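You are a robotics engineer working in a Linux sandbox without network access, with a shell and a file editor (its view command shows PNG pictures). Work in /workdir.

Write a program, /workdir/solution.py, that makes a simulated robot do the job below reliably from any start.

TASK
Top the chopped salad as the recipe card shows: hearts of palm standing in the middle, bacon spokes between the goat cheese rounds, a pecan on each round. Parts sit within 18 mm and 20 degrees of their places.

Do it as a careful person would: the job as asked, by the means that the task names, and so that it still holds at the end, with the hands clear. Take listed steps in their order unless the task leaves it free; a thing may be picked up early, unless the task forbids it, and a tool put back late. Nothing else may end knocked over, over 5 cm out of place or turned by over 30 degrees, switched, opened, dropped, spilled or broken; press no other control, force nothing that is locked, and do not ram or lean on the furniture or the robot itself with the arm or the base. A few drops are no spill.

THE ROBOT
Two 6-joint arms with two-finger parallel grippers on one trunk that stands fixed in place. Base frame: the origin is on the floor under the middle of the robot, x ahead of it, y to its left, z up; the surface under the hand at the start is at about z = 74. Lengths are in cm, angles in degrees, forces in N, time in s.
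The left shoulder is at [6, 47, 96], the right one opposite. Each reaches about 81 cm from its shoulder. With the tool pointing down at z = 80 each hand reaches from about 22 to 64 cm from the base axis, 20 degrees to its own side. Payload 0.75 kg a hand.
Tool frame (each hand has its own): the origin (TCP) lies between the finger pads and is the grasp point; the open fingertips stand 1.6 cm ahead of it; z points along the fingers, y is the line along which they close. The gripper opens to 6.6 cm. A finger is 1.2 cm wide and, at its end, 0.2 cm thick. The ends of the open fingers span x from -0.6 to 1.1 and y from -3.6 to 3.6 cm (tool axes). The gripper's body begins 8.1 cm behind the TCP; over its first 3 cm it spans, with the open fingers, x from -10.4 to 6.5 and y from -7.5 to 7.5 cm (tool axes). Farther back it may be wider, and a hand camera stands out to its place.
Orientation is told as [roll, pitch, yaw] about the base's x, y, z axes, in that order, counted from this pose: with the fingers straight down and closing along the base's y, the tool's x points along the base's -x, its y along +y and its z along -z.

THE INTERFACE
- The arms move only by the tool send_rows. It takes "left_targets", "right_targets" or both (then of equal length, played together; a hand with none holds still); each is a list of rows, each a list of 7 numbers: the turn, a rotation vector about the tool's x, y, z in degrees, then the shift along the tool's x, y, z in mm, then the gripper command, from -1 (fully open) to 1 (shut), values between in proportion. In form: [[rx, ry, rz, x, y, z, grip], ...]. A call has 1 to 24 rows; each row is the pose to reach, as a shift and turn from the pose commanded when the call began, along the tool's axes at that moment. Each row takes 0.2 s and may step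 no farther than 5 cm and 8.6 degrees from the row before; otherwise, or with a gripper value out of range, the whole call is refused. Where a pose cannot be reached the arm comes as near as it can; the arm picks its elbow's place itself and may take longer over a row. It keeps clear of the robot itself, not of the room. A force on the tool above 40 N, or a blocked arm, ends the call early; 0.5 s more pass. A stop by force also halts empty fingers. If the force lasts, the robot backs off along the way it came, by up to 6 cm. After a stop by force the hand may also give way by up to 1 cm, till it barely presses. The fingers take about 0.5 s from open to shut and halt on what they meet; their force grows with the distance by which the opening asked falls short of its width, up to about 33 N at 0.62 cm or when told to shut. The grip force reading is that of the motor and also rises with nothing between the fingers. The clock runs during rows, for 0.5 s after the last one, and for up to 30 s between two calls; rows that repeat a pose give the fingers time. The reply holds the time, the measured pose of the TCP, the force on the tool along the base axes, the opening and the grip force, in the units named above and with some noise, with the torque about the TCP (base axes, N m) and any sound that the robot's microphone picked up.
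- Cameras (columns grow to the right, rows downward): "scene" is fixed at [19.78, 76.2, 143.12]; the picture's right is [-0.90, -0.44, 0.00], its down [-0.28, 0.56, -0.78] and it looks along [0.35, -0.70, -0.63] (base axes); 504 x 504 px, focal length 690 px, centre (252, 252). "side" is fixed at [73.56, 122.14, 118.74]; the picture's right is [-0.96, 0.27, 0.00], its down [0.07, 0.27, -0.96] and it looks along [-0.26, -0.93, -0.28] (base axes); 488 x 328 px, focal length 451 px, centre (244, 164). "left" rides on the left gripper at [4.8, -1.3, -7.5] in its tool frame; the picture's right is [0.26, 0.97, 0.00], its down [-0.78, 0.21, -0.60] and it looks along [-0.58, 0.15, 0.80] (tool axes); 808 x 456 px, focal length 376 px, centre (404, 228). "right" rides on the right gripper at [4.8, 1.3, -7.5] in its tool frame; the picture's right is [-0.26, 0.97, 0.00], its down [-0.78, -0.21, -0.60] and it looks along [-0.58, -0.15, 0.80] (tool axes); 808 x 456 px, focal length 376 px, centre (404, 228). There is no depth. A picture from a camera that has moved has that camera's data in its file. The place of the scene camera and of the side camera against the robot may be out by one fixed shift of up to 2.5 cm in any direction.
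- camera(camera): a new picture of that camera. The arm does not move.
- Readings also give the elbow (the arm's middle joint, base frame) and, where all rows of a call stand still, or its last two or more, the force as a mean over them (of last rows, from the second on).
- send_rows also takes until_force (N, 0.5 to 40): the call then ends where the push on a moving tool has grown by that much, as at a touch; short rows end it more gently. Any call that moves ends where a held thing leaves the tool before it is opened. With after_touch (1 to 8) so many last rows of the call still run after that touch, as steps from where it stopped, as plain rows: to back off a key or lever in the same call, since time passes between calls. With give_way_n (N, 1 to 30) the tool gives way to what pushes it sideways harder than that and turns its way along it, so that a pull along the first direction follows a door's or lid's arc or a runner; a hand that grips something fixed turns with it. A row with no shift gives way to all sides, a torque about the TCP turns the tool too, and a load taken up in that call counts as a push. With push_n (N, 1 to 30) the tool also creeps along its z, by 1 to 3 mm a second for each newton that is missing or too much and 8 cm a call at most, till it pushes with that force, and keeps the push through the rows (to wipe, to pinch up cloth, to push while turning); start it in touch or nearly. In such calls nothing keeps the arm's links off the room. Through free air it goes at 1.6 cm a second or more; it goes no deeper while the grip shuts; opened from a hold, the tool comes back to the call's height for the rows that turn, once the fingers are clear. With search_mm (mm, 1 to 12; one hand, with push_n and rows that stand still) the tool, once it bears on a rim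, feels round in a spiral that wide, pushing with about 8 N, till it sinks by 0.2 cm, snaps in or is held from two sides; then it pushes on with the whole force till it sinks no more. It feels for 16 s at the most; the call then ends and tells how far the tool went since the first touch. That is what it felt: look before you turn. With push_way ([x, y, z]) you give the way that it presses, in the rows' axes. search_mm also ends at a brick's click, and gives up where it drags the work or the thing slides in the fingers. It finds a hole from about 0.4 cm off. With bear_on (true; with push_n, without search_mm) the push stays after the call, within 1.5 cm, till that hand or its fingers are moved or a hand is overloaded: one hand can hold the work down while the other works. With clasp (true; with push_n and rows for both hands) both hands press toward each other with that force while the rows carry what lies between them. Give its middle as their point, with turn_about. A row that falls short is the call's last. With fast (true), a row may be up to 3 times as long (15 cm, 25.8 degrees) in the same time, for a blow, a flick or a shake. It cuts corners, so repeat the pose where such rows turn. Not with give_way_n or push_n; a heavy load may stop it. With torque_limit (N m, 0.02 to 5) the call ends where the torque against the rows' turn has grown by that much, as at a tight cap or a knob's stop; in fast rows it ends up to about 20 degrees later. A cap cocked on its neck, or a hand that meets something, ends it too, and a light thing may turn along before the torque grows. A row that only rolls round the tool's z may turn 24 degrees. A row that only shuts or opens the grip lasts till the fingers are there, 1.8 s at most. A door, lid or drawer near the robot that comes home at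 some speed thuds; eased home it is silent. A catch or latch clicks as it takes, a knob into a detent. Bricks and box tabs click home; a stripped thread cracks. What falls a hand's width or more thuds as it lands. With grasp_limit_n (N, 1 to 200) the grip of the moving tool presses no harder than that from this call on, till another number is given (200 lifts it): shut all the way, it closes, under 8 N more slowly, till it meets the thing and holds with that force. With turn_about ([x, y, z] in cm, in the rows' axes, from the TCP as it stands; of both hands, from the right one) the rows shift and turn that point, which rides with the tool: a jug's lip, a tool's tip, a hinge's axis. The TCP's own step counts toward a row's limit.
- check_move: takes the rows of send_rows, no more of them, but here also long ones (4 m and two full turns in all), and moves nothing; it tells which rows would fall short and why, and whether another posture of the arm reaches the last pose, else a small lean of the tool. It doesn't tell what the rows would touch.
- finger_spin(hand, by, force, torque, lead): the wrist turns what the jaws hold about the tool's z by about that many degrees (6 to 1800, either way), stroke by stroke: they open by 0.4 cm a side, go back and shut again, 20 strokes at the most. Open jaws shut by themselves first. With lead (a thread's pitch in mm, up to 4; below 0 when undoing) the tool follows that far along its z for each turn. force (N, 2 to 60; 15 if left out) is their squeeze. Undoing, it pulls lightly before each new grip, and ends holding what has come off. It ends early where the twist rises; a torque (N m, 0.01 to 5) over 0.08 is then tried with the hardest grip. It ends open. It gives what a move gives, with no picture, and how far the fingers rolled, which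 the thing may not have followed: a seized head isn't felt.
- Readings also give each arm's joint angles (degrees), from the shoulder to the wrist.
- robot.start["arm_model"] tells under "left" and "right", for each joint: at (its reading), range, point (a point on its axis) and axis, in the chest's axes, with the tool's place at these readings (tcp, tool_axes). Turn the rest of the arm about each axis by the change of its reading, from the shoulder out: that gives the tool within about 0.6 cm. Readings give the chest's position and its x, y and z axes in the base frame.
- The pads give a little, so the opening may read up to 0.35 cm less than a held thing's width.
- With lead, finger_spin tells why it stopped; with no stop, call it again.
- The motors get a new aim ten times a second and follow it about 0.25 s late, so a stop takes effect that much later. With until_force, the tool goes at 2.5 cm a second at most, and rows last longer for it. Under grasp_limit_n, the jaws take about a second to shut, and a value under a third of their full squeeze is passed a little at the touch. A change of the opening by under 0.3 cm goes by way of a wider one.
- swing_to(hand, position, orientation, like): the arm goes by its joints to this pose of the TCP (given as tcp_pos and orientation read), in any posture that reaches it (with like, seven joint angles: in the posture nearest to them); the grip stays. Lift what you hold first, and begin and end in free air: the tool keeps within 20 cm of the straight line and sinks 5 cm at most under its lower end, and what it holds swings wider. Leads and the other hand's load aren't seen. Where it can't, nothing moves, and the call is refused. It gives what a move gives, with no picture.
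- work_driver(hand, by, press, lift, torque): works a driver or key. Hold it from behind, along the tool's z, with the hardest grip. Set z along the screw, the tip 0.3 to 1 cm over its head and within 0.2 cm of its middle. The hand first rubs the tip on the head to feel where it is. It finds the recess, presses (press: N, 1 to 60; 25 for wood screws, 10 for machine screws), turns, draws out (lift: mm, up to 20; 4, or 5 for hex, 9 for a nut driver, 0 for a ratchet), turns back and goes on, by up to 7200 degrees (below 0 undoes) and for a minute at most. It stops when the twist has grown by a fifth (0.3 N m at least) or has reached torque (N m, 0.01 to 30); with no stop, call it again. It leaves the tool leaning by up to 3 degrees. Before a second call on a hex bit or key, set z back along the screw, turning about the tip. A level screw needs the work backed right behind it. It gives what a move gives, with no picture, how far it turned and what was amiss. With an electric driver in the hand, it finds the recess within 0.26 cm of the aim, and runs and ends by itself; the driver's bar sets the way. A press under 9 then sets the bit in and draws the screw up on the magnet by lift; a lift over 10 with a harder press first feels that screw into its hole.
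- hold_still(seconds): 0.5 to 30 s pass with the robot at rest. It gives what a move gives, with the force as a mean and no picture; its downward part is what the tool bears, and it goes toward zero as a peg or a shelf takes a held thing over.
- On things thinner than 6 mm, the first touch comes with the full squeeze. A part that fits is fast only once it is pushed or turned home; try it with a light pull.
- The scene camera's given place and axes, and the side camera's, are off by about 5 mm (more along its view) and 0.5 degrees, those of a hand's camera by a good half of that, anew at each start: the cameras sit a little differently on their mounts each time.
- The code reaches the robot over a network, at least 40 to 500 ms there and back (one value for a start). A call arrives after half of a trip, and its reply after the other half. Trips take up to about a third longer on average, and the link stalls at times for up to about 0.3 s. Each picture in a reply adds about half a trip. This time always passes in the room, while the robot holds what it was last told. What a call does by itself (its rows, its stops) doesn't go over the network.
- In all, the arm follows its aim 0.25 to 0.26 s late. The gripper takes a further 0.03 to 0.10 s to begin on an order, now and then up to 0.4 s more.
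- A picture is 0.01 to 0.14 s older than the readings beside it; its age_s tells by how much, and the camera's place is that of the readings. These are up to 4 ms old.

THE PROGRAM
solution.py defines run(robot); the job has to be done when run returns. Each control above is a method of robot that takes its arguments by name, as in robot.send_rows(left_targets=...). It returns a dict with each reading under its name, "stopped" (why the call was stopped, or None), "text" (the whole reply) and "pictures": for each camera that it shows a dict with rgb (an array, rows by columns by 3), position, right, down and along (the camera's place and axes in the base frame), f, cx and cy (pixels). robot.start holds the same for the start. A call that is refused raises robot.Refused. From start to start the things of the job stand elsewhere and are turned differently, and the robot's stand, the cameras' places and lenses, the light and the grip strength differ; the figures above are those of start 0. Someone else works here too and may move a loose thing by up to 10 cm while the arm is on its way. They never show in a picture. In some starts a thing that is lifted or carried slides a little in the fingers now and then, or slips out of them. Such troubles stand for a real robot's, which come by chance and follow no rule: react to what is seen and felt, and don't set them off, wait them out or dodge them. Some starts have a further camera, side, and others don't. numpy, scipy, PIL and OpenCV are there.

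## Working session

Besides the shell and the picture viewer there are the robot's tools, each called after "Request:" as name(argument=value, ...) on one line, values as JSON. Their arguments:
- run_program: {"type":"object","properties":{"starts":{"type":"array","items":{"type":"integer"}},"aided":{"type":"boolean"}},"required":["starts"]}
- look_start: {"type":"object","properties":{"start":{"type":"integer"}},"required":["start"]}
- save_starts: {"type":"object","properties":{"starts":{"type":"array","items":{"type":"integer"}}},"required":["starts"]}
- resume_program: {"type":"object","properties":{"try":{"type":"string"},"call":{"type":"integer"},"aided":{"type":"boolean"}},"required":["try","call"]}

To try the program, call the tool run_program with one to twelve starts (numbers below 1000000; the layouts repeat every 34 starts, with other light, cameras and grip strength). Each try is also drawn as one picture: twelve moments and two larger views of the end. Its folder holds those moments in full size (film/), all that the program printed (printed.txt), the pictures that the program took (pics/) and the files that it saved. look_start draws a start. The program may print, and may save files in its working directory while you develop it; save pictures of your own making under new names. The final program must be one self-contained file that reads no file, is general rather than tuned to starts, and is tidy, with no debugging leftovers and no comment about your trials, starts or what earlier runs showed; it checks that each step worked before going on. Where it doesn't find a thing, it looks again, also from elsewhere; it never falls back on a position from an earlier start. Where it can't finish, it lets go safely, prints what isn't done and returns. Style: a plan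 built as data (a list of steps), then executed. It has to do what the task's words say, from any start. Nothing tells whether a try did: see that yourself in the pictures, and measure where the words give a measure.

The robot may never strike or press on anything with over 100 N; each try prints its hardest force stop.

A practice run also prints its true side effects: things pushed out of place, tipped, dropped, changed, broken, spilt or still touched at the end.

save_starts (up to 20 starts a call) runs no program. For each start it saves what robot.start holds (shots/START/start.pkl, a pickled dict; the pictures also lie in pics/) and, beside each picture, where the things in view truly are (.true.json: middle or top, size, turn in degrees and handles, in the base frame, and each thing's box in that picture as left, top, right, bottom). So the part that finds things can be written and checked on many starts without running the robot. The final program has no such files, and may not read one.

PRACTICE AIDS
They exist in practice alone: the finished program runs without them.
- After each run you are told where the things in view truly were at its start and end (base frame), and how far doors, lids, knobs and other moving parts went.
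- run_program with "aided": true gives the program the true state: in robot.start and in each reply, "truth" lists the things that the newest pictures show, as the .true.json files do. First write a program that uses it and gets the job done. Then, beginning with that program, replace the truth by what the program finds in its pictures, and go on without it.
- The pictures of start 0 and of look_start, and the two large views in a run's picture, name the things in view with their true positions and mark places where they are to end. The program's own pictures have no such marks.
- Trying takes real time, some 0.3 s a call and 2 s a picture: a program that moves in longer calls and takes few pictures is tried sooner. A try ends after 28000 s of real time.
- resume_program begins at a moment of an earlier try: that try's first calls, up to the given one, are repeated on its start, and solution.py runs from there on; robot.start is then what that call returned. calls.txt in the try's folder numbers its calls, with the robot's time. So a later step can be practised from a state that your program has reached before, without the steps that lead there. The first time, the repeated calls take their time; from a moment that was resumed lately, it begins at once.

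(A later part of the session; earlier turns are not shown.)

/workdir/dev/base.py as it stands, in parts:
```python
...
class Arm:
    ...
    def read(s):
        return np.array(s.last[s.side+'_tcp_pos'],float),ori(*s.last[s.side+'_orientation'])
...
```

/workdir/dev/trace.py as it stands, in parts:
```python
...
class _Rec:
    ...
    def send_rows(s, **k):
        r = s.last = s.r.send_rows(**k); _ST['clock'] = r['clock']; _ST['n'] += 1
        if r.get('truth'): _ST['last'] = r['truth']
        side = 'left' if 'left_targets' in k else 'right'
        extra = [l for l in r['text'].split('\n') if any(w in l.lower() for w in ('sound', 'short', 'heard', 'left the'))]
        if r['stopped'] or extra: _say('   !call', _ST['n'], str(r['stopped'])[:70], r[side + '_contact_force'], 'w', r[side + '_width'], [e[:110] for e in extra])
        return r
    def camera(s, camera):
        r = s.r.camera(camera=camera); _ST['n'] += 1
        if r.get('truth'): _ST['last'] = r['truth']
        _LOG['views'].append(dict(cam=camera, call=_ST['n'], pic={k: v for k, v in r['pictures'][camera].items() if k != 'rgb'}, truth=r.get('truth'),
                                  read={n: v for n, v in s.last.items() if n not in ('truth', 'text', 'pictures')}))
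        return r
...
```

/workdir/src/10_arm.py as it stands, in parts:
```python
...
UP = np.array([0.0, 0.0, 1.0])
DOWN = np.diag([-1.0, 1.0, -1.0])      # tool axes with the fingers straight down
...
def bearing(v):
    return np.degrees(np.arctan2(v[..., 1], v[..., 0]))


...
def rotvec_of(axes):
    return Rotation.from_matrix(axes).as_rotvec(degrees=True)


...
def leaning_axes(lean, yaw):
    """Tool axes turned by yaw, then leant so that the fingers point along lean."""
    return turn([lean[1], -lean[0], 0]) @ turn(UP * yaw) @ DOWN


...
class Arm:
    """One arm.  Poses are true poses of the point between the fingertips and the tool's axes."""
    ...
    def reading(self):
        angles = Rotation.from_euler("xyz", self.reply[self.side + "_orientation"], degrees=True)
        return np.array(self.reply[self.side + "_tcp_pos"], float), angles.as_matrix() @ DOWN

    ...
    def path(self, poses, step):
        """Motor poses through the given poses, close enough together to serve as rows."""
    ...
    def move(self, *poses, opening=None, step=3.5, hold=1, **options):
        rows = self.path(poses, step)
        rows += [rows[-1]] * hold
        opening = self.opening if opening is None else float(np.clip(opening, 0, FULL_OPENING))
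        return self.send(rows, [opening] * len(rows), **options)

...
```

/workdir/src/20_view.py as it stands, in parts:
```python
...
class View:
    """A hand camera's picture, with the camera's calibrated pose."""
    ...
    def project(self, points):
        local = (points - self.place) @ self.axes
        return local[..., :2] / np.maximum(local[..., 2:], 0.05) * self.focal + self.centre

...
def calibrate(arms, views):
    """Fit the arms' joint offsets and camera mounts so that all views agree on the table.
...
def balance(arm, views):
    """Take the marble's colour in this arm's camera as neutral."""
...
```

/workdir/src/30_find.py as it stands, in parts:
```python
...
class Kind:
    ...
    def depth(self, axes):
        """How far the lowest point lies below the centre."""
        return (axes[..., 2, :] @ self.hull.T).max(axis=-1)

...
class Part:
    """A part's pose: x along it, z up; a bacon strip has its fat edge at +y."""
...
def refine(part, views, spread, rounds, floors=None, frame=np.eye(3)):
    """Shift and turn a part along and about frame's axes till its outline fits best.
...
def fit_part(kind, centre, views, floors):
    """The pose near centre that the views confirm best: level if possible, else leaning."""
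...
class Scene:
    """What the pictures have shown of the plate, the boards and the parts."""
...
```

```bash
cd /workdir && cat runs/010_start19/trace.txt
```

```text
   0.0 SURVEY
  90.3 cal 0.043 [ 0.21  0.21 -0.41 -1.77 -1.61  1.25 -0.01 -0.03 -0.1   0.11 -0.15  0.3 ] [ 0.04 -0.12  0.21 -1.03 -0.47  1.2  -0.12  0.07  0.14 -0.08  0.01  0.23]
  90.3   search [3, 3, 3, 3]
  90.3 plate [44.5  4.5 76.8] 88 
       b[ 60.26 -26.52  75.39] t0 y74 q0.98
       b[ 36.63 -18.6   74.19] t0 y151 q0.96
       b[ 57.97 -39.54  75.06] t28 y-55 q0.88
       g[51.45 31.51 75.88] t0 y-29 q0.86
       p[ 54.04 -20.42  75.39] t0 y-17 q1.00
       p[ 57.57 -15.73  75.43] t0 y22 q1.00
       p[ 52.02 -27.37  75.36] t0 y2 q0.98
       g[51.17 25.41 75.85] t0 y-34 q0.76
       h[64.74  8.68 75.36] t0 y-36 q0.65
       h[49.97 43.47 76.37] t0 y-28 q0.60
       h[40.67 21.51 75.32] t0 y-25 q0.58
       g[52.94 48.62 75.34] t21 y-39 q0.47
  90.3 PICK call 45 left cost 0.2 h[40.67 21.51 75.32] t0 y-25 q0.58 => h[46.28  3.39 78.1 ] t0 y-32 q0.00
 120.3   confirm h[40.71 21.5  75.32] t0 y-22 q0.73  TRUE[40.2 21.8 75.3] t0 y-35
 126.5   ease [40.8  21.51 74.62] lean7 slack 18.6 short [ 0.03 -0.01 -0.01] calls 3 aim-pose [ 0.49 -0.23 -0.28] F [-2.5, 1.8, 2.1]
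 129.4   picked True w 2.31
 134.1   hold  w 2.31 shift [-0.03  0.17  0.26] turn [-2.72  0.12  1.07]
 140.3   ease [46.25  3.19 77.77] lean8 slack 3.1 short [0.03 0.01 0.  ] calls 3 aim-pose [ 0.11  0.   -0.27] F [-0.5, 0.0, 0.8]
 145.7 AGAIN h[46.28  3.39 78.1 ] t0 y-32 q0.00 [46.28  3.39 78.1 ]
 161.2   search [3, 3, 3, 3]
 161.2   -> h[45.96  3.14 78.14] t0 y-12 q0.70  TRUE[45.6  3.5 78.1] t0 y-59
 161.2   placed h[46.28  3.39 78.1 ] t0 y-32 q0.00 err [0. 0. 0.]  TRUE[45.6  3.5 78.1] t0 y-59
 161.2 PICK call 69 left cost 0.4 h[49.97 43.47 76.37] t0 y-28 q0.60 => h[42.65  3.51 78.1 ] t0 y-152 q0.00
 166.6   confirm None  TRUE[49.3 43.8 76.3] t0 y-45
 166.6 AGAIN h[49.97 43.47 76.37] t0 y-28 q0.60 [49.97 43.47 76.37]
 181.0   search [3, 3, 3, 3]
 181.0   -> h[49.92 43.48 76.47] t0 y-31 q0.66  TRUE[49.3 43.8 76.3] t0 y-45
 181.0   picked False w 6.62
 181.0 PICK call 77 left cost 0.4 h[49.92 43.48 76.47] t0 y-31 q0.66 => h[42.65  3.51 78.1 ] t0 y-152 q0.00
 184.4   confirm None  TRUE[49.3 43.8 76.3] t0 y-45
 184.4 AGAIN h[49.92 43.48 76.47] t0 y-31 q0.66 [49.92 43.48 76.47]
 197.7   search [3, 3, 3, 3]
 197.7   -> h[49.94 43.47 76.39] t0 y-18 q0.70  TRUE[49.3 43.8 76.3] t0 y-45
 197.7   picked False w 6.62
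 197.7 PICK call 85 left cost 0.4 h[49.94 43.47 76.39] t0 y-18 q0.70 => h[42.65  3.51 78.1 ] t0 y-152 q0.00
 201.0   confirm h[49.91 43.43 76.39] t0 y-17 q0.79  TRUE[49.3 43.8 76.3] t0 y-45
 207.2   ease [49.91 43.43 75.69] lean0 slack 16.1 short [0.1  0.05 0.01] calls 3 aim-pose [-0.05  0.06 -0.54] F [0.7, -0.3, 1.2]
 215.0 AGAIN h[49.91 43.43 76.39] t0 y-17 q0.79 [49.91 43.43 76.39]
 228.0   search [3, 3, 3, 3]
 228.0   -> h[46.59 35.26 76.42] t0 y-13 q0.65  TRUE[46.  35.7 76.3] t0 y-47
 228.0   picked False w 6.57
 228.0 PICK call 99 left cost 0.3 h[46.59 35.26 76.42] t0 y-13 q0.65 => h[42.65  3.51 78.1 ] t0 y-152 q0.00
 231.9   confirm None  TRUE[46.  35.7 76.3] t0 y-47
 231.9 AGAIN h[46.59 35.26 76.42] t0 y-13 q0.65 [46.59 35.26 76.42]
 245.5   search [3, 3, 3, 3]
 245.5   -> h[46.55 35.35 76.34] t0 y-28 q0.71  TRUE[46.  35.7 76.3] t0 y-47
 245.5   picked False w 6.57
 245.5 PICK call 107 left cost 0.3 h[46.55 35.35 76.34] t0 y-28 q0.71 => h[42.65  3.51 78.1 ] t0 y-152 q0.00
 249.1   confirm h[46.48 35.31 76.34] t0 y-32 q0.79  TRUE[46.  35.7 76.3] t0 y-47
 255.4   ease [46.48 35.31 75.64] lean0 slack 18.0 short [0.03 0.07 0.02] calls 3 aim-pose [-0.1   0.13 -0.58] F [2.0, -1.5, 2.5]
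 258.3   picked True w 2.3
 263.8   hold  w 2.3 shift [-0.02  0.02  0.3 ] turn [ 2.59 -1.96 -1.3 ]
 269.9   ease [42.68  3.53 77.8 ] lean3 slack 4.4 short [-0.06 -0.06 -0.03] calls 3 aim-pose [-0.05 -0.14 -0.41] F [1.2, -1.4, 1.8]
 275.3 AGAIN h[42.65  3.51 78.1 ] t0 y-152 q0.00 [42.65  3.51 78.1 ]
 288.9   search [3, 3, 3, 3]
 288.9   -> h[42.98  3.57 78.18] t0 y-26 q0.72  TRUE[42.6  3.9 78.1] t0 y-78
 288.9   placed h[42.65  3.51 78.1 ] t0 y-152 q0.00 err [0. 0. 0.]  TRUE[42.6  3.9 78.1] t0 y-78
 288.9 PICK call 129 left cost 1.3 h[64.74  8.68 75.36] t0 y-36 q0.65 => h[44.57  6.6  78.1 ] t0 y88 q0.00
 296.5   confirm h[64.71  8.77 75.36] t0 y-37 q0.72  TRUE[64.3  9.2 75.3] t0 y-136
 302.9   ease [65.05  8.51 74.8 ] lean37 slack 2.2 short [ 0.01 -0.01 -0.  ] calls 3 aim-pose [0.46 0.06 0.31] F [-9.2, 5.4, 2.1]
 306.0   picked True w 2.31
 311.9   hold  w 2.31 shift [ 0.1   0.01 -0.02] turn [ 0.98  7.59 -1.13]
 318.6   ease [44.61  6.08 77.88] lean38 slack 13.9 short [ 0.    0.07 -0.06] calls 3 aim-pose [ 0.03  0.01 -0.49] F [1.0, -0.6, 1.8]
 324.0 AGAIN h[44.57  6.6  78.1 ] t0 y88 q0.00 [44.57  6.6  78.1 ]
 340.0   search [3, 3, 3, 3]
 340.0   -> h[44.68  6.26 78.17] t0 y2 q0.67  TRUE[44.3  6.6 78.1] t0 y168
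 340.0   placed h[44.57  6.6  78.1 ] t0 y88 q0.00 err [0. 0. 0.]  TRUE[44.3  6.6 78.1] t0 y168
 340.0 REVIEW
 353.5 h[45.93  3.2  78.06] t0 y-22 q0.66 ; h[42.97  3.59 78.21] t0 y-27 q0.68 ; h[44.48  6.27 78.2 ] t10 y-17 q0.69
 353.5 PICK call 158 right cost 1.8 b[ 60.26 -26.52  75.39] t0 y74 q0.98 => b[50.42  7.65 77.3 ] t0 y28 q0.00
 367.3   confirm b[ 60.25 -26.36  75.39] t0 y74 q1.00  TRUE[ 60.  -26.   75.5] t0 y75
 373.1   ease [ 60.26 -26.33  75.42] lean37 slack 8.5 short [ 0.04  0.01 -0.03] calls 3 aim-pose [ 0.43 -0.09  0.04] F [-5.2, -0.8, 2.0]
 376.3   picked True w 2.14
 382.1   hold  w 2.14 shift [-0.16 -0.02  0.04] turn [ 1.01 -2.58 -0.53]
 390.9    !call 174 stopped in row 2 (right hand): the force on the tool changed by as muc [-1.4, -1.9, 0.2] w 2.14 []
 390.9   ease [50.3   7.61 77.3 ] lean34 slack 0.7 short [-0.15 -0.17 -0.14] calls 5 aim-pose [ 0.14 -0.08 -0.21] F [-1.4, -1.9, 0.2]
 396.3   placed b[50.73  7.75 77.43] t0 y26 q0.86 err [0.32 0.11 0.13]  TRUE[50.1  8.  77.3] t0 y28
 396.3 PICK call 178 right cost 1.1 b[ 36.63 -18.6   74.19] t0 y151 q0.96 => b[44.27 -2.2  77.3 ] t0 y-92 q0.00
 401.5   confirm b[ 36.72 -18.67  74.19] t0 y151 q1.00  TRUE[ 36.5 -18.4  74.5] t0 y151
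 408.9   ease [ 36.76 -18.69  74.19] lean7 slack 18.9 short [ 0.01 -0.04  0.06] calls 4 aim-pose [ 0.08 -0.13 -0.9 ] F [-2.1, -1.7, 2.2]
 411.8   picked True w 2.13
 419.8   hold  w 2.13 shift [ 0.02 -0.09 -0.1 ] turn [-0.63  4.65  1.14]
 427.6    !call 193 stopped in row 2 (right hand): the force on the tool changed by as muc [-0.6, -0.2, 1.7] w 2.13 []
 427.6   ease [44.19 -2.09 77.06] lean12 slack 4.4 short [-0.11 -0.13  0.04] calls 4 aim-pose [-0.16 -0.41 -1.21] F [-0.6, -0.2, 1.7]
 433.6   placed b[44.19 -2.32 77.22] t0 y-90 q1.00 err [-0.08 -0.13 -0.08]  TRUE[44.  -1.9 77.3] t0 y-91
 433.6 AGAIN b[ 57.97 -39.54  75.06] t28 y-55 q0.88 [ 57.97 -39.54  75.06]
 456.5   search [3, 3, 3, 3]
 456.5   -> b[ 57.92 -39.48  75.01] t26 y-55 q0.93  TRUE[ 57.9 -39.1  75. ] t32 y-55
 456.5 PICK call 203 right cost 3.4 b[ 57.92 -39.48  75.01] t26 y-55 q0.93 => b[38.82  8.05 77.3 ] t0 y147 q0.00
 474.3   confirm b[ 58.   -39.51  75.01] t26 y-56 q1.00  TRUE[ 57.9 -39.1  75. ] t32 y-55
 483.1   ease [ 58.07 -39.45  74.83] lean18 slack 13.0 short [-0.1  -0.02  0.02] calls 5 aim-pose [-0.66 -0.92 -1.08] F [3.0, -0.1, 3.0]
 486.0   picked True w 2.22
 495.0   hold  w 2.22 shift [-0.02 -0.02 -0.01] turn [-0.48 -4.52 -1.11]
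 501.4   ease [38.87  8.13 77.45] lean13 slack 0.8 short [-0.08  0.02  0.  ] calls 3 aim-pose [-0.41 -0.5  -2.14] F [0.9, 0.3, 1.4]
 506.8 AGAIN b[38.82  8.05 77.3 ] t0 y147 q0.00 [38.82  8.05 77.3 ]
 526.9   search [3, 3, 3, 3]
 526.9   -> b[39.01  7.86 77.25] t0 y148 q0.95  TRUE[38.6  8.2 77.3] t0 y149
 526.9   placed b[38.82  8.05 77.3 ] t0 y147 q0.00 err [0. 0. 0.]  TRUE[38.6  8.2 77.3] t0 y149
 526.9 REVIEW
 541.4 b[50.56  7.58 77.17] t0 y28 q0.86 ; b[44.27 -2.22 77.21] t0 y-87 q0.88 ; h[45.79  2.92 78.1 ] t11 y-22 q0.67 ; h[43.04  3.79 78.2 ] t12 y-20 q0.71 ; h[44.68  6.23 78.17] t0 y-20 q0.67 ; b[39.04  7.85 77.24] t0 y147 q0.91
 541.4 AGAIN g[51.17 25.41 75.85] t0 y-34 q0.76 [51.17 25.41 75.85]
 558.0   search [3, 3, 3, 3]
 558.0   -> g[51.16 25.43 75.77] t0 y-11 q0.80  TRUE[50.7 25.7 75.8] t0 y4
 558.0 PICK call 242 left cost 0.6 g[51.16 25.43 75.77] t0 y-11 q0.80 => g[50.18  0.95 77.6 ] t0 y-32 q0.00
 562.4   confirm g[51.19 25.49 75.77] t0 y-9 q0.91  TRUE[50.7 25.7 75.8] t0 y4
 571.1   ease [51.34 25.6  75.33] lean22 slack 13.4 short [-0.16  0.1   0.02] calls 5 aim-pose [0.09 0.12 0.  ] F [-0.3, -0.8, 0.4]
 574.4   picked True w 3.67
 579.9   hold  w 3.67 shift [-0.04  0.04  0.  ] turn [ 0.77  3.99 -1.52]
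 598.8   ease [50.31  0.8  77.24] lean18 slack 2.8 short [-0.04 -0.07 -0.05] calls 3 aim-pose [ 0.06  0.07 -0.17] F [2.2, -1.0, 1.1]
 604.2   placed g[50.17  1.18 77.45] t0 y-42 q1.00 err [-0.01  0.23 -0.15]  TRUE[49.8  1.5 77.6] t0 y-96
 604.2 PICK call 263 left cost 0.4 g[51.45 31.51 75.88] t0 y-29 q0.86 => g[38.58  1.35 77.6 ] t0 y-152 q0.00
 608.6   confirm g[51.39 31.55 75.88] t0 y-34 q0.86  TRUE[50.9 31.9 75.8] t0 y73
 614.7   ease [51.39 31.55 75.23] lean0 slack 12.3 short [ 0.01 -0.03  0.03] calls 3 aim-pose [-0.08  0.28 -0.4 ] F [-0.5, -0.2, 0.8]
 617.9   picked True w 3.7
 623.4   hold  w 3.7 shift [ 0.18 -0.03  0.33] turn [ -6.   -16.91  -0.84]
 632.5   ease [38.63  1.41 77.39] lean17 slack 8.2 short [-0.02 -0.08  0.1 ] calls 3 aim-pose [-0.11 -0.12 -0.11] F [0.7, -0.3, 1.5]
 637.9   placed g[38.47  1.4  77.47] t0 y-28 q1.00 err [-0.11  0.05 -0.13]  TRUE[38.1  1.7 77.6] t0 y13
 637.9 AGAIN g[52.94 48.62 75.34] t21 y-39 q0.47 [52.94 48.62 75.34]
 654.1   search [3, 3, 3, 3]
 654.1   -> g[52.92 48.52 75.5 ] t27 y-35 q0.64  TRUE[52.3 48.9 75.4] t21 y-86
 654.1 PICK call 286 left cost 0.5 g[52.92 48.52 75.5 ] t27 y-35 q0.64 => g[44.73 11.2  77.6 ] t0 y88 q0.00
 657.5   confirm g[52.91 48.53 75.5 ] t27 y-34 q0.83  TRUE[52.3 48.9 75.4] t21 y-86
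 664.3   ease [52.97 48.4  74.98] lean15 slack 15.1 short [-0.04 -0.    0.03] calls 3 aim-pose [ 0.31  0.2  -0.1 ] F [-4.2, 0.0, 2.3]
 667.2   picked True w 3.79
 672.9   hold  w 3.78 shift [ 0.11 -0.04  0.15] turn [-2.56  0.25  2.83]
 682.6   ease [44.76 11.18 77.3 ] lean14 slack 3.6 short [-0.15 -0.07  0.2 ] calls 5 aim-pose [-0.34 -0.16  0.1 ] F [5.4, -5.1, 4.2]
 688.9   placed g[44.74 11.33 77.56] t0 y-26 q1.00 err [ 0.01  0.13 -0.04]  TRUE[44.4 11.6 77.6] t0 y-77
 688.9 REVIEW
 704.4 b[50.6   7.62 77.2 ] t0 y28 q0.90 ; b[44.25 -2.2  77.22] t0 y-89 q0.90 ; g[38.42  1.37 77.56] t0 y-28 q0.80 ; h[45.61  3.53 78.07] t0 y-16 q0.65 ; h[42.93  3.6  78.22] t0 y-27 q0.68 ; h[44.46  6.18 78.18] t11 y-33 q0.69 ; b[38.98  7.91 77.3 ] t0 y147 q0.91 ; g[50.19  1.11 77.54] t0 y-22 q0.75 ; g[44.75 11.32 77.5 ] t0 y-46 q0.80
 704.4 PICK call 310 right cost 0.6 p[ 54.04 -20.42  75.39] t0 y-17 q1.00 => p[50.19  1.03 78.85] t0 y-32 q0.00
 718.1   confirm p[ 54.03 -20.42  75.39] t0 y-17 q1.00  TRUE[ 53.8 -20.   75.5] t0 y162
 723.9   ease [ 54.05 -20.38  75.31] lean22 slack 10.5 short [-0.04  0.03  0.02] calls 3 aim-pose [-0.2  -0.61 -1.48] F [-3.3, -2.1, 2.6]
 726.9   picked True w 3.47
 731.8   hold  w 3.47 shift [-0.01 -0.01  0.05] turn [-0.08  1.75 -0.09]
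 737.9   ease [50.18  1.06 79.04] lean25 slack 2.5 short [-0.05 -0.02 -0.03] calls 3 aim-pose [-0.37 -0.51 -2.09] F [-1.1, -1.2, 1.8]
 743.3   placed p[50.15  0.98 78.68] t0 y147 q0.95 err [-0.04 -0.05 -0.17]  TRUE[49.8  1.3 78.9] t0 y146
 743.3 AGAIN p[ 57.57 -15.73  75.43] t0 y22 q1.00 [ 57.57 -15.73  75.43]
 760.2   search [3, 3, 3, 3]
 760.2   -> p[ 57.55 -15.66  75.36] t0 y19 q1.00  TRUE[ 57.3 -15.2  75.5] t0 y22
 760.2 PICK call 333 right cost 0.5 p[ 52.02 -27.37  75.36] t0 y2 q0.98 => p[38.5   1.36 78.85] t0 y-152 q0.00
 765.9   confirm p[ 52.02 -27.37  75.36] t0 y2 q1.00  TRUE[ 51.9 -26.9  75.5] t0 y-178
 773.6    !call 339 stopped in row 2 (right hand): the force on the tool changed by as muc [2.5, 0.7, 3.1] w 3.89 []
 773.6   ease [ 51.99 -27.37  75.19] lean7 slack 7.0 short [-0.11 -0.06  0.07] calls 4 aim-pose [-0.31 -0.94 -1.26] F [2.5, 0.7, 3.1]
 776.8   picked True w 1.97
 787.2   hold  w 1.97 shift [ 0.03 -0.02 -0.04] turn [-0.01  2.26 -0.19]
 793.4   ease [38.51  1.34 78.63] lean5 slack 3.7 short [-0.09  0.02 -0.05] calls 3 aim-pose [-0.31 -0.6  -2.19] F [0.6, 0.3, 1.9]
 798.8   placed p[38.33  1.15 78.89] t0 y30 q0.96 err [-0.17 -0.21  0.04]  TRUE[38.   1.5 78.9] t0 y30
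 798.8 PICK call 351 right cost 1.8 p[ 57.55 -15.66  75.36] t0 y19 q1.00 => p[44.74 11.26 78.85] t0 y88 q0.00
 802.9   confirm p[ 57.55 -15.67  75.36] t0 y19 q1.00  TRUE[ 57.3 -15.2  75.5] t0 y22
 811.7   ease [ 57.58 -15.66  75.4 ] lean29 slack 10.4 short [-0.16  0.02 -0.09] calls 5 aim-pose [-0.42 -0.93 -2.17] F [0.6, 0.9, 0.8]
 814.6   picked True w 1.98
 828.8   hold  w 1.98 shift [-0.02 -0.   -0.02] turn [-0.11  0.33  0.07]
 835.0   ease [44.75 11.33 79.07] lean37 slack 2.1 short [-0.08 -0.04 -0.07] calls 3 aim-pose [-0.04 -0.84 -2.48] F [0.7, 1.3, 1.2]
 840.4 AGAIN p[44.74 11.26 78.85] t0 y88 q0.00 [44.74 11.26 78.85]
 861.0   search [3, 3, 3, 3]
 861.0   -> p[43.17  8.45 77.91] t39 y81 q0.83  TRUE[42.7  8.7 78. ] t38 y78
 861.0   placed p[44.74 11.26 78.85] t0 y88 q0.00 err [0. 0. 0.]  TRUE[42.7  8.7 78. ] t38 y78
 861.0 PICK call 378 left cost 3.8 p[43.17  8.45 77.91] t39 y81 q0.83 => p[44.74 11.26 78.85] t0 y88 q0.00
 878.1   confirm p[43.17  8.5  77.91] t39 y81 q1.00  TRUE[42.7  8.7 78. ] t38 y78
 884.8   ease [43.15  8.52 77.98] lean21 slack 14.7 short [-0.08  0.03  0.01] calls 3 aim-pose [ 0.33 -0.1   0.27] F [-3.6, 4.2, 1.8]
 887.8   picked True w 1.98
 892.3   hold  w 1.98 shift [ 0.42 -0.04  0.1 ] turn [-2.72 -0.68  0.44]
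 899.6   ease [44.71 11.68 78.87] lean45 slack 17.0 short [0.01 0.04 0.01] calls 4 aim-pose [ 0.43  0.27 -0.14] F [-5.7, 2.5, 4.7]
 905.4   placed p[44.51 11.1  78.65] t0 y95 q1.00 err [-0.24 -0.16 -0.2 ]  TRUE[44.  11.5 78.9] t0 y93
 905.4 REVIEW
 920.5 b[50.51  7.54 77.14] t0 y28 q0.81 ; b[44.27 -2.23 77.19] t0 y-87 q0.90 ; g[38.36  1.4  77.63] t0 y-27 q0.67 ; p[50.18  0.84 78.73] t0 y-35 q1.00 ; p[38.32  1.2  78.79] t0 y28 q0.96 ; h[45.58  3.48 78.09] t0 y-31 q0.65 ; h[42.92  3.57 78.21] t0 y-26 q0.69 ; h[45.05  6.09 78.15] t0 y-2 q0.67 ; b[39.02  7.84 77.23] t0 y147 q0.91 ; g[50.14  1.08 77.51] t0 y-34 q0.58 ; g[44.64 11.01 77.57] t0 y-25 q0.62 ; p[44.45 11.18 78.74] t0 y93 q1.00
 934.4 END cpu 79 pictures 114 calls 405
```

```bash
cd /workdir && cat > dev/load.py <<'E'
import pickle,glob,os,sys,time,types,json
import numpy as np, cv2
np.set_printoptions(precision=2, suppress=True, linewidth=200)
def lib():
    m=types.ModuleType('sol'); sys.modules['sol']=m
    for f in sorted(glob.glob('/workdir/src/*.py')):
        exec(compile(open(f).read(),f,'exec'),m.__dict__)
    return m
S=lib()
class Fake:
    def __init__(s,start): s.start=start
class Run:
    def __init__(s,name,recal=False):
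        s.path=p='/workdir/runs/'+name; s.d=d=pickle.load(open(p+'/log.pkl','rb'))
        s.arms={k:S.Arm(Fake(d['start']),k) for k in('left','right')}
        s.files=[f for f in sorted(glob.glob(p+'/pics/*.png'),key=lambda f:int(os.path.basename(f).split('_')[0])) if not os.path.basename(f).startswith('000_')]
        s.n=len(d['views']); s.cache={}; s.events=d['events']
        if 'errors' in d:
            for a,e in zip(s.arms.values(),d['errors']): a.errors=e
        first=[e['view'] for e in s.events if e['tag']=='scene']
        s.survey=[s[i] for i in range(min(20,s.n))]
        if recal: print(S.calibrate(list(s.arms.values()),s.survey))
        for a in s.arms.values(): S.balance(a,s.survey)
    def __getitem__(s,i):
        if i not in s.cache:
            e=s.d['views'][i]; a=s.arms[e['cam']]; a.reply={**a.reply,**e['read']}
            assert e['cam'] in s.files[i]
            v=S.View(a,{**e['pic'],'rgb':cv2.imread(s.files[i])[:,:,::-1].copy()}); v.truth=e.get('truth'); v.call=e['call']; v.index=i; s.cache[i]=v
        return s.cache[i]
    def at(s,call): return [i for i,e in enumerate(s.d['views']) if e['call']>=call][0]
    def part(s,d): return S.Part({k.name:k for k in S.KINDS}[d[0]],d[1],d[2],d[3])
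    def scene(s,view=0):
        e=[e for e in s.events if e['tag']=='scene']; e=([x for x in e if x['view']<=view] or e[:1])[-1]
        sc=S.Scene(e['plate'],e['boards']); sc.parts=[s.part(p) for p in e['parts']]; return sc
def outline(kind,c,R,v):
    eye=R.T@(v.place-c); f=[face@eye>(kind.edge*face).sum(1) for face in(kind.face,kind.other_face)]
    return c+kind.edge[f[0]!=f[1]]@R.T
def draw(v,c,parts=(),px=30,half=4,cls=None):
    p=v.project(c); sc=v.focal/v.depth(c); n=int(2*half*px); k=px/sc
    src=v.rgb[:,:,::-1]
    if cls:
        col=np.log(v.masked[...,:3].astype(np.float32)+10)@S.OPPONENTS-v.arm.marble
        src=np.dstack([(cls(col)*255).astype(np.uint8)]*3)
    im=cv2.warpAffine(src,np.array([[k,0,n/2-k*p[0]],[0,k,n/2-k*p[1]]]),(n,n),flags=cv2.INTER_CUBIC)
    for part,col in zip(parts,[(255,0,0),(0,0,255),(0,255,255),(255,0,255)]*5):
        if part is None: continue
        for q in (v.project(outline(part.kind,part.centre,part.axes,v))-p)*k+n/2: cv2.circle(im,tuple(int(round(z)) for z in q),1,col,-1)
    return im
def sheet(ims,cols,name):
    ims=list(ims); ims+=[ims[0]*0]*(-len(ims)%cols)
    cv2.imwrite(name,np.vstack([np.hstack(ims[i:i+cols]) for i in range(0,len(ims),cols)]))
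def P(p): return 'None' if p is None else '%s%s t%d y%d q%.2f' % (p.kind.name[0], p.centre, p.tilt, S.bearing(p.axes[:, 0]), p.quality)
E
cd dev && cat > a1.py <<'E'
from load import *
r=Run('010_start0'); print(r.n,len(r.files))
ims=[cv2.resize(r[r.at(c)].rgb[:,:,::-1],(606,342)) for c in (354,361,363,365,402-1,408,410,412,414)]
sheet(ims,3,'m1.png')
E
python3 a1.py
```

```text
235 235
```

View /workdir/dev/m1.png

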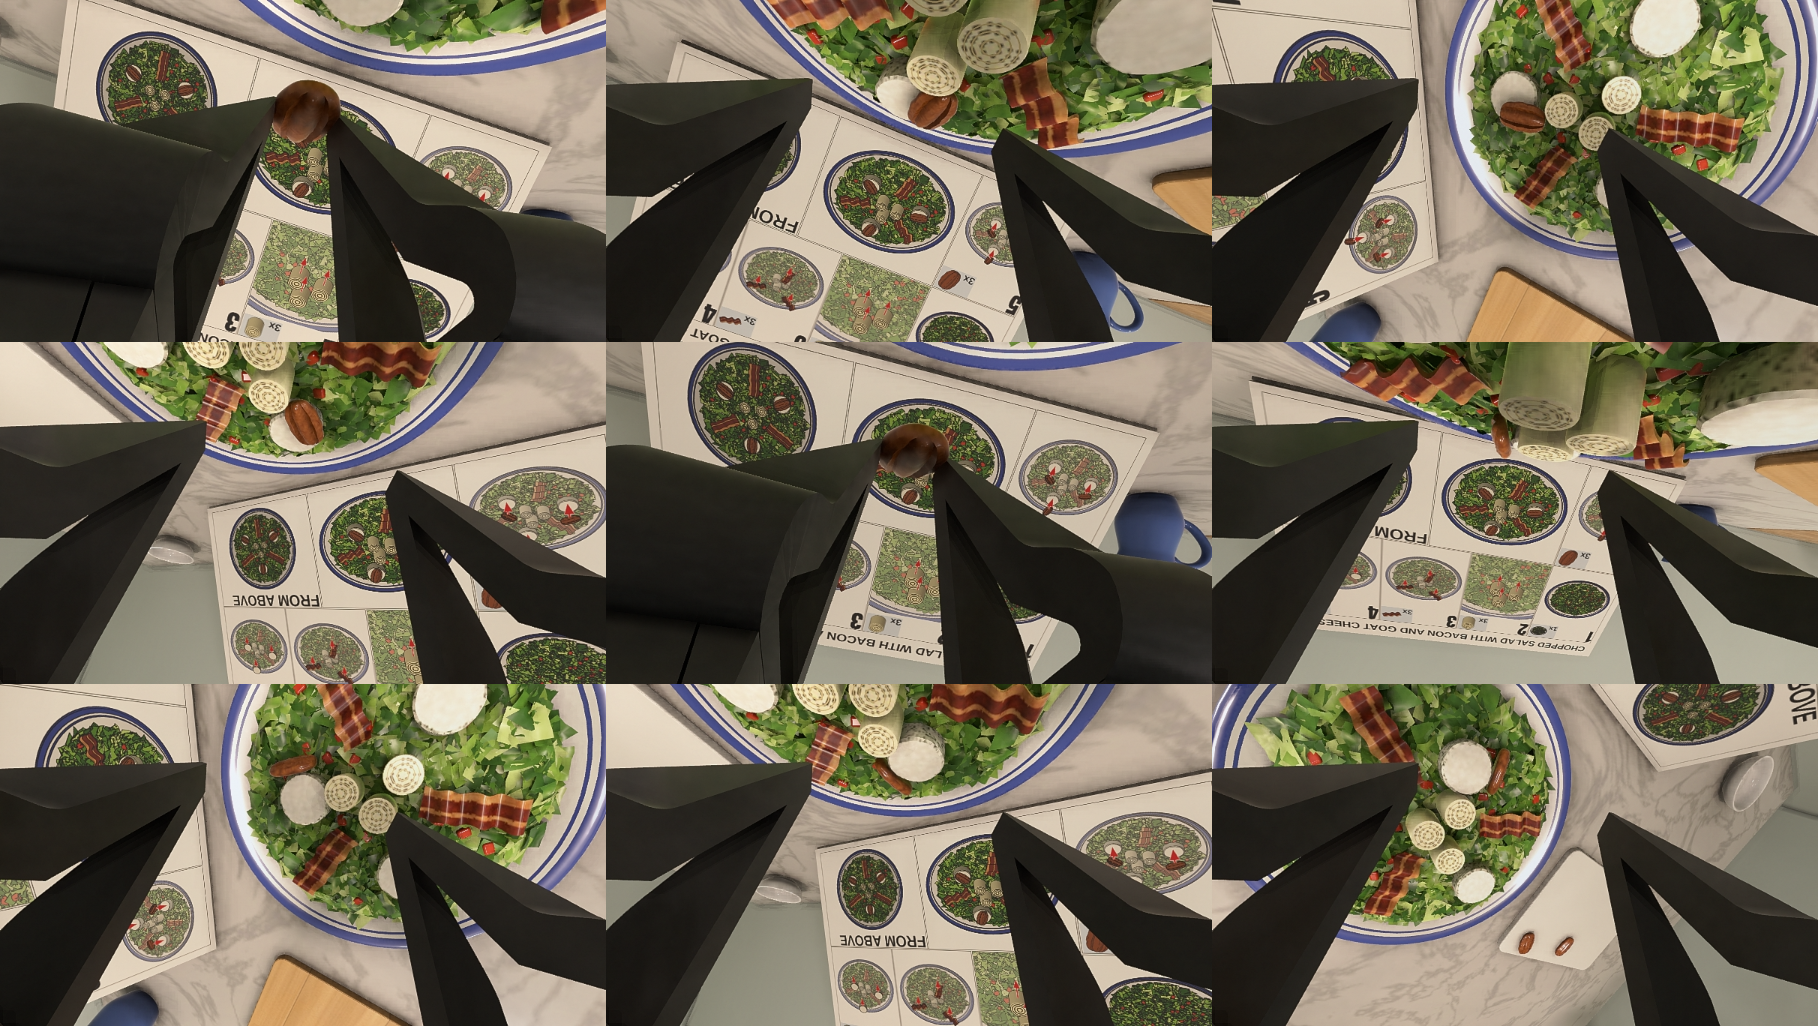

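```bash
cd /workdir && cp solution.py dev/solution_010.py && cat > solution.py <<'E'
import numpy as np
def run(robot):
    g=1-2*3.86/6.6
    def show(tag,r):
        c=robot.camera(camera='left')
        T=[(t['name'][:5],t['centre']) for t in c.get('truth',[]) if t['size'][0]<7 and t['centre'][0]>58 and abs(t['centre'][1]-5)<3]
        print(tag,r['left_tcp_pos'],r['left_orientation'],r['left_width'],r['left_joint angles'],r['left_contact_force'],T)
    show('start',robot.start)
    show('open',robot.send_rows(left_targets=[[0,0,0,0,0,0,g]]*4))
    for i in range(7):
        show('back',robot.send_rows(left_targets=[[0,0,0,0,0,-5,g]]*2))
E
```

```text
(no output)
```

Request:
resume_program(try="010_start0", call=357, aided=true)

```text
start 0: the program ran to its end; ended at 787 s after 17 calls; force stops 0; side effects: none; picture: runs/011_start0/film.png
truly, at the start (base frame, cm): salad plate middle [54.5, 5.0, 75.4], turned -90.0 degrees; heart of palm piece middle [26.7, 13.6, 75.3], turned -11.0 degrees; heart of palm piece middle [53.0, 26.6, 76.3], turned 159.0 degrees; heart of palm piece middle [35.4, 15.3, 75.3], turned -135.0 degrees; bacon strip middle [57.5, -40.4, 74.5], turned 45.0 degrees; bacon strip middle [50.2, -13.0, 75.5], turned 84.0 degrees; bacon strip middle [51.8, -29.4, 75.5], turned 80.0 degrees; goat cheese round middle [63.0, 42.7, 75.8], turned -9.0 degrees; goat cheese round middle [61.0, 35.8, 75.8], turned -21.0 degrees; goat cheese round middle [59.0, 28.9, 75.8], turned -13.0 degrees; candied pecan middle [45.1, -15.5, 75.5], turned 27.0 degrees; candied pecan middle [46.3, -23.5, 75.5], turned -5.0 degrees; candied pecan middle [46.0, -31.9, 75.5], turned 178.0 degrees; white prep board middle [51.0,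 -23.5, 74.5], turned -90.0 degrees; maple prep board middle [57.2, 36.9, 74.5], turned -106.0 degrees
truly, at the end (base frame, cm): salad plate middle [54.5, 5.0, 75.4], turned -90.0 degrees; heart of palm piece middle [52.8, 8.3, 78.1], turned 143.0 degrees; heart of palm piece middle [56.2, 5.7, 78.1], turned 59.0 degrees; heart of palm piece middle [53.2, 4.5, 78.1], turned -56.0 degrees; bacon strip middle [57.6, -0.5, 77.3], turned -61.0 degrees; bacon strip middle [57.6, 12.3, 77.3], turned 59.0 degrees; bacon strip middle [57.0, -24.2, 75.5], turned 85.0 degrees; goat cheese round middle [50.9, 10.2, 78.8], turned 0.0 degrees; goat cheese round middle [51.1, -1.0, 77.6], turned -75.0 degrees; goat cheese round middle [59.2, 7.8, 77.6], turned -24.0 degrees; candied pecan middle [45.0, -15.6, 75.5], turned 28.0 degrees; candied pecan middle [46.0, -23.6, 75.5], turned -4.0 degrees; candied pecan middle [45.9, -32.1, 75.5], turned 179.0 degrees; recipe card middle [81.2, 5.4, 87.3], turned -86.0 degrees; maple prep board middle [57.2, 36.9, 74.5], turned -106.0 degrees; white prep board middle [50.8, -23.6, 74.5], turned -90.0 degrees
start [60.97, 6.32, 80.71] [-21.2, -31.2, 19.3] 0.0 [40.4, 58.9, 0.0, 50.1, -22.2, 38.3, 67.2] [1.5, -1.0, 1.7] [('goat ', [60.9, 5.7, 77.6])]
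open [60.66, 5.72, 80.86] [-21.2, -31.7, 18.6] 3.89 [41.0, 58.9, 0.0, 49.9, -22.7, 38.2, 67.3] [-1.7, 1.2, 3.2] [('goat ', [60.6, 6.4, 77.6])]
back [60.56, 5.89, 80.82] [-20.9, -31.8, 18.4] 3.84 [41.1, 58.5, 0.0, 50.7, -23.1, 38.0, 67.5] [8.6, -7.9, 3.5] [('goat ', [60.5, 6.6, 77.6])]
back [60.26, 6.22, 80.84] [-20.5, -31.5, 18.4] 3.87 [41.0, 57.6, 0.0, 52.3, -23.4, 37.8, 68.0] [8.2, -7.6, 3.3] [('goat ', [60.2, 7.0, 77.6])]
back [60.0, 6.46, 80.82] [-20.1, -31.3, 18.4] 3.86 [41.0, 56.9, 0.0, 53.6, -23.5, 37.8, 68.4] [7.9, -7.9, 1.8] [('goat ', [59.9, 7.2, 77.6])]
back [59.64, 6.79, 80.83] [-19.8, -31.0, 18.4] 3.89 [41.0, 55.9, 0.0, 55.5, -23.6, 37.3, 68.7] [9.0, -6.6, -0.7] [('goat ', [59.6, 7.5, 77.6])]
back [59.29, 7.04, 80.86] [-19.7, -30.6, 18.6] 3.89 [41.0, 55.0, 0.0, 57.1, -23.8, 37.0, 69.3] [8.7, -7.4, -0.3] [('goat ', [59.3, 7.7, 77.6])]
back [58.89, 7.14, 80.89] [-19.4, -30.3, 18.5] 3.89 [41.2, 54.3, 0.0, 58.3, -23.9, 37.0, 69.7] [7.0, -6.7, -2.9] [('goat ', [59.2, 7.8, 77.6])]
back [58.6, 7.12, 81.21] [-19.4, -30.3, 18.5] 3.89 [41.4, 53.5, 0.0, 59.3, -24.1, 36.9, 70.0] [8.4, -6.5, -2.4] [('goat ', [59.2, 7.8, 77.6])]
```

```bash
cd /workdir && cat src/10_arm.py src/20_view.py > solution.py && cat >> solution.py <<'E'

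def run(robot):
    np.set_printoptions(precision=2, suppress=True, linewidth=200)
    for side, spots in (('left', [((30, 24, 80), (0, 0), 0), ((56, 8, 84), (20, -15), -40)]),('right', [((32, -18, 74.6), (0, 0), 0)])):
        arm = Arm(robot, side)
        for tip, lean, yaw in spots:
            tip = np.array(tip, float); ax = leaning_axes(lean, yaw)
            def ref():
                arm.move((tip + 9 * UP, ax)); arm.move((tip + 3 * UP, ax), step=1.0)
                return arm.reading()
            arm.move((np.r_[tip[:2], 95], ax))
            r0 = ref(); r0 = ref(); print(side, 'lag', arm.aim[0] - r0[0], rotvec_of(arm.aim[1] @ r0[1].T))
            for k in range(4):
                before = arm.aim
                ok = arm.move((tip + (0 if side == 'left' else -1.5) * UP, ax), step=0.5, until_force=[1, 1, 2, 2][k] if side == 'left' else 7)
                got = arm.reading(); est = arm.aim
                if k == 0: print(arm.reply['text'])
                if not ok: arm.aim = got
                r1 = ref()
                print(' stopped', not ok, 'reading', got[0], 'old est-reading', est[0] - got[0], rotvec_of(est[1] @ got[1].T), 'err of H1', r1[0] - r0[0], rotvec_of(r1[1] @ r0[1].T))
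                r0 = r1
        arm.move((np.array([30, 40 * arm.sign, 98.]), DOWN))
E
```

```text
(no output)
```

Request:
run_program(starts=[19], aided=true)

```text
start 19: the program ran to its end; ended at 123 s after 53 calls; force stops 0; side effects: none; picture: runs/012_start19/film.png
truly, at the start (base frame, cm): salad plate middle [44.1, 4.8, 75.4], turned -1.0 degrees; heart of palm piece middle [40.2, 21.8, 75.3], turned -35.0 degrees; heart of palm piece middle [49.3, 43.8, 76.3], turned -45.0 degrees; heart of palm piece middle [64.3, 9.2, 75.3], turned -136.0 degrees; bacon strip middle [60.0, -26.0, 75.5], turned 75.0 degrees; bacon strip middle [57.9, -39.1, 75.0], turned -55.0 degrees; bacon strip middle [36.5, -18.4, 74.5], turned 151.0 degrees; goat cheese round middle [52.3, 48.9, 75.4], turned -86.0 degrees; goat cheese round middle [50.9, 31.9, 75.8], turned 73.0 degrees; goat cheese round middle [50.7, 25.7, 75.8], turned 4.0 degrees; candied pecan middle [57.3, -15.2, 75.5], turned 22.0 degrees; candied pecan middle [53.8, -20.0, 75.5], turned 162.0 degrees; candied pecan middle [51.9, -26.9, 75.5], turned -178.0 degrees; maple prep board middle [46.7, 37.0, 74.5], turned -99.0 degrees; white prep board middle [57.7, -24.2, 74.5], turned -108.0 degrees
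truly, at the end (base frame, cm): salad plate middle [44.1, 4.8, 75.4], turned -1.0 degrees; heart of palm piece middle [40.2, 21.8, 75.3], turned -35.0 degrees; heart of palm piece middle [49.3, 43.8, 76.3], turned -45.0 degrees; heart of palm piece middle [64.3, 9.2, 75.3], turned -136.0 degrees; bacon strip middle [60.0, -26.0, 75.5], turned 75.0 degrees; bacon strip middle [57.9, -39.1, 75.0], turned -55.0 degrees; bacon strip middle [36.5, -18.4, 74.5], turned 151.0 degrees; goat cheese round middle [52.3, 48.9, 75.4], turned -86.0 degrees; goat cheese round middle [50.9, 31.9, 75.8], turned 73.0 degrees; goat cheese round middle [50.7, 25.7, 75.8], turned 4.0 degrees; candied pecan middle [57.3, -15.2, 75.5], turned 22.0 degrees; candied pecan middle [53.8, -20.0, 75.5], turned 162.0 degrees; candied pecan middle [51.9, -26.9, 75.5], turned -178.0 degrees; maple prep board middle [46.7, 37.0, 74.5], turned -99.0 degrees; white prep board middle [57.7, -24.2, 74.5], turned -108.0 degrees
ientation: [-0.6, 0.5, 0.2]
right_contact_force: [0.0, -0.4, -0.3]
right_moment: [0.01, 0.0, 0.01]
right_width: 6.59
right_finger_force: 0.0
right_joint angles: [51.6, 14.6, 0.0, 83.4, 0.0, 82.8, 51.3]
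right_elbow: [14.31, -36.49, 123.56]
left joints allow a turn about the tool's z of: [170.0, -170.0]
chest position: [0.01, -0.01, 96.0]
chest axes: [[1.0, 0.0, 0.0], [0.0, 1.0, 0.0], [0.0, 0.0, 1.0]]
 stopped False reading [55.59  8.08 85.93] old est-reading [ 0.13  0.1  -0.32] [-0.32 -0.46  0.  ] err of H1 [-0.01  0.04  0.04] [-0.  -0.   0.1]
 stopped False reading [55.62  8.08 85.78] old est-reading [ 0.1   0.1  -0.17] [-0.39 -0.54  0.  ] err of H1 [ 0.07 -0.03 -0.01] [0. 0. 0.]
 stopped False reading [55.63  8.1  85.91] old est-reading [ 0.09  0.08 -0.3 ] [-0.32 -0.46  0.1 ] err of H1 [-0.02  0.03 -0.01] [0. 0. 0.]
 stopped False reading [55.65  8.08 86.  ] old est-reading [ 0.07  0.1  -0.39] [-0.32 -0.46  0.1 ] err of H1 [ 0.01 -0.02  0.04] [0. 0. 0.]
right lag [-0.07 -0.08 -0.58] [ 0.1 -0.1 -0.2]
clock: 92.7
left_tcp_pos: [30.51, 39.87, 99.87]
left_orientation: [-0.1, 0.8, -0.2]
left_contact_force: [0.7, 0.8, -1.1]
left_moment: [0.01, 0.02, 0.0]
left_width: 6.6
left_finger_force: 0.0
left_joint angles: [16.0, -17.7, 0.0, 120.4, 0.3, 78.2, 15.7]
left_elbow: [2.85, 47.94, 126.53]
right_tcp_pos: [32.48, -17.84, 75.65]
right_orientation: [0.1, -0.1, 0.7]
right_contact_force: [-0.6, -1.3, 4.8]
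right_moment: [0.19, 0.03, 0.08]
right_width: 6.59
right_finger_force: 0.1
right_joint angles: [47.7, 30.5, 0.0, 110.1, 0.0, 39.3, 46.9]
right_elbow: [19.73, -31.68, 119.0]
right joints allow a turn about the tool's z of: [120.0, -220.0]
chest position: [0.0, -0.01, 96.0]
chest axes: [[1.0, 0.0, 0.0001], [0.0, 1.0, 0.0], [-0.0001, 0.0, 1.0]]
stopped in row 11 (right hand): the force on the tool changed by as much as was asked; the commanded pose now lies on the row's line, as far along as the tool got
 stopped True reading [ 32.48 -17.84  75.65] old est-reading [-0.1  -0.16 -0.01] [-0.1  0.1 -0.7] err of H1 [ 0.06  0.11 -0.11] [ 0.4 -0.5 -0.5]
 stopped True reading [ 32.5  -17.79  75.63] old est-reading [-0.12 -0.21  0.02] [-0.2  0.3  0.3] err of H1 [-0.03  0.   -0.01] [ 0.1 -0.1  0.4]
 stopped True reading [ 32.47 -17.83  75.62] old est-reading [-0.09 -0.17 -0.02] [-0.3  0.3 -0.1] err of H1 [ 0.01 -0.04 -0.07] [-0.   0.1 -0. ]
 stopped True reading [ 32.51 -17.84  75.64] old est-reading [-0.13 -0.16  0.  ] [-0.3  0.4 -0. ] err of H1 [0.1  0.07 0.03] [ 0.1  0.1 -0.1]
```

```bash
cd /workdir && grep -E "lag|stopped" runs/012_start19/printed.txt
```

```text
left lag [-0.05  0.01 -0.61] [-0.1 -0.1  0.2]
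 stopped False reading [30.49 23.93 82.18] old est-reading [-0.11  0.07 -0.58] [-0.1 -0.1  0.2] err of H1 [ 0.01 -0.03  0.  ] [0. 0. 0.]
 stopped False reading [30.45 23.97 82.21] old est-reading [-0.07  0.03 -0.61] [-0.2 -0.1  0.2] err of H1 [-0.02  0.03 -0.03] [ 0.1 -0.  -0. ]
 stopped False reading [30.5  23.92 82.27] old est-reading [-0.12  0.08 -0.67] [-0.1 -0.1  0.2] err of H1 [ 0.09 -0.04  0.14] [-0.1  0.   0. ]
 stopped False reading [30.49 23.93 82.29] old est-reading [-0.11  0.07 -0.69] [-0.2 -0.1  0.2] err of H1 [-0.07  0.   -0.02] [0. 0. 0.]
left lag [ 0.13  0.1  -0.26] [-0.39 -0.54  0.1 ]
 stopped False reading [55.59  8.08 85.93] old est-reading [ 0.13  0.1  -0.32] [-0.32 -0.46  0.  ] err of H1 [-0.01  0.04  0.04] [-0.  -0.   0.1]
 stopped False reading [55.62  8.08 85.78] old est-reading [ 0.1   0.1  -0.17] [-0.39 -0.54  0.  ] err of H1 [ 0.07 -0.03 -0.01] [0. 0. 0.]
 stopped False reading [55.63  8.1  85.91] old est-reading [ 0.09  0.08 -0.3 ] [-0.32 -0.46  0.1 ] err of H1 [-0.02  0.03 -0.01] [0. 0. 0.]
 stopped False reading [55.65  8.08 86.  ] old est-reading [ 0.07  0.1  -0.39] [-0.32 -0.46  0.1 ] err of H1 [ 0.01 -0.02  0.04] [0. 0. 0.]
right lag [-0.07 -0.08 -0.58] [ 0.1 -0.1 -0.2]
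stopped in row 11 (right hand): the force on the tool changed by as much as was asked; the commanded pose now lies on the row's line, as far along as the tool got
 stopped True reading [ 32.48 -17.84  75.65] old est-reading [-0.1  -0.16 -0.01] [-0.1  0.1 -0.7] err of H1 [ 0.06  0.11 -0.11] [ 0.4 -0.5 -0.5]
 stopped True reading [ 32.5  -17.79  75.63] old est-reading [-0.12 -0.21  0.02] [-0.2  0.3  0.3] err of H1 [-0.03  0.   -0.01] [ 0.1 -0.1  0.4]
 stopped True reading [ 32.47 -17.83  75.62] old est-reading [-0.09 -0.17 -0.02] [-0.3  0.3 -0.1] err of H1 [ 0.01 -0.04 -0.07] [-0.   0.1 -0. ]
 stopped True reading [ 32.51 -17.84  75.64] old est-reading [-0.13 -0.16  0.  ] [-0.3  0.4 -0. ] err of H1 [0.1  0.07 0.03] [ 0.1  0.1 -0.1]
```

```bash
cd /workdir/dev && cat > a2.py <<'E'
from load import *
r=Run('010_start19'); sc=r.scene(); ims=[]
for e in r.events:
    if e['tag']=='confirm' and e['prior'][0][0]=='h':
        v=r[e['view']]; p=r.part(e['prior'])
        seen=S.refine(p,[v],[0.4,0.4,0,0,0,5],8); best=S.fit_part(p.kind,p.centre,[v],np.array([round(p.centre[2]-1.3)]))
        print(v.call,P(p),'|',P(seen),'|',P(best))
        ims+=[draw(v,p.centre,[seen,best],px=36,half=3),draw(v,p.centre,[],px=36,half=3,cls=S.is_cream)]
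for e in r.events:
    if e['tag']=='placed' and e['part'][0][0]=='h':
        v=r[e['view']-3]; p=r.part(e['part'])
        seen=S.refine(p,[v],[0.4,0.4,0,0,0,5],8); best=S.fit_part(p.kind,p.centre,[v],np.array([76.8]))
        print(v.call,P(p),'|',P(seen),'|',P(best))
        ims+=[draw(v,p.centre,[seen,best],px=36,half=3),draw(v,p.centre,[],px=36,half=3,cls=S.is_cream)]
sheet(ims,8,'m1.png')
E
OMP_NUM_THREADS=1 python3 a2.py
```

```text
49 h[40.67 21.51 75.32] t0 y-25 q0.58 | h[40.71 21.5  75.32] t0 y-22 q0.73 | h[40.73 21.51 75.28] t0 y-34 q0.72
71 h[49.97 43.47 76.37] t0 y-28 q0.60 | h[49.87 43.47 76.37] t0 y-29 q0.70 | h[49.61 43.35 76.78] t26 y-42 q0.87
79 h[49.92 43.48 76.47] t0 y-31 q0.66 | h[50.01 43.45 76.47] t0 y-31 q0.72 | h[49.68 43.97 76.41] t26 y-17 q0.92
87 h[49.94 43.47 76.39] t0 y-18 q0.70 | h[49.91 43.43 76.39] t0 y-17 q0.79 | h[49.9  43.34 76.21] t0 y-17 q0.80
101 h[46.59 35.26 76.42] t0 y-13 q0.65 | h[46.6  35.38 76.42] t0 y-15 q0.73 | h[46.28 35.78 76.49] t27 y-16 q0.91
109 h[46.55 35.35 76.34] t0 y-28 q0.71 | h[46.48 35.31 76.34] t0 y-32 q0.79 | h[46.42 35.2  76.14] t0 y-23 q0.81
132 h[64.74  8.68 75.36] t0 y-36 q0.65 | h[64.71  8.77 75.36] t0 y-37 q0.72 | h[64.65  8.8  75.41] t0 y-13 q0.72
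63 h[46.28  3.39 78.1 ] t0 y-32 q0.00 | h[45.97  3.14 78.1 ] t0 y-38 q0.67 | h[46.36  3.   78.36] t38 y-7 q0.87
123 h[42.65  3.51 78.1 ] t0 y-152 q0.00 | h[42.92  3.61 78.1 ] t0 y-147 q0.67 | h[42.55  3.33 78.19] t28 y-36 q0.85
146 h[44.57  6.6  78.1 ] t0 y88 q0.00 | h[44.65  6.22 78.1 ] t0 y90 q0.46 | h[44.67  5.56 78.45] t70 y7 q0.66
```

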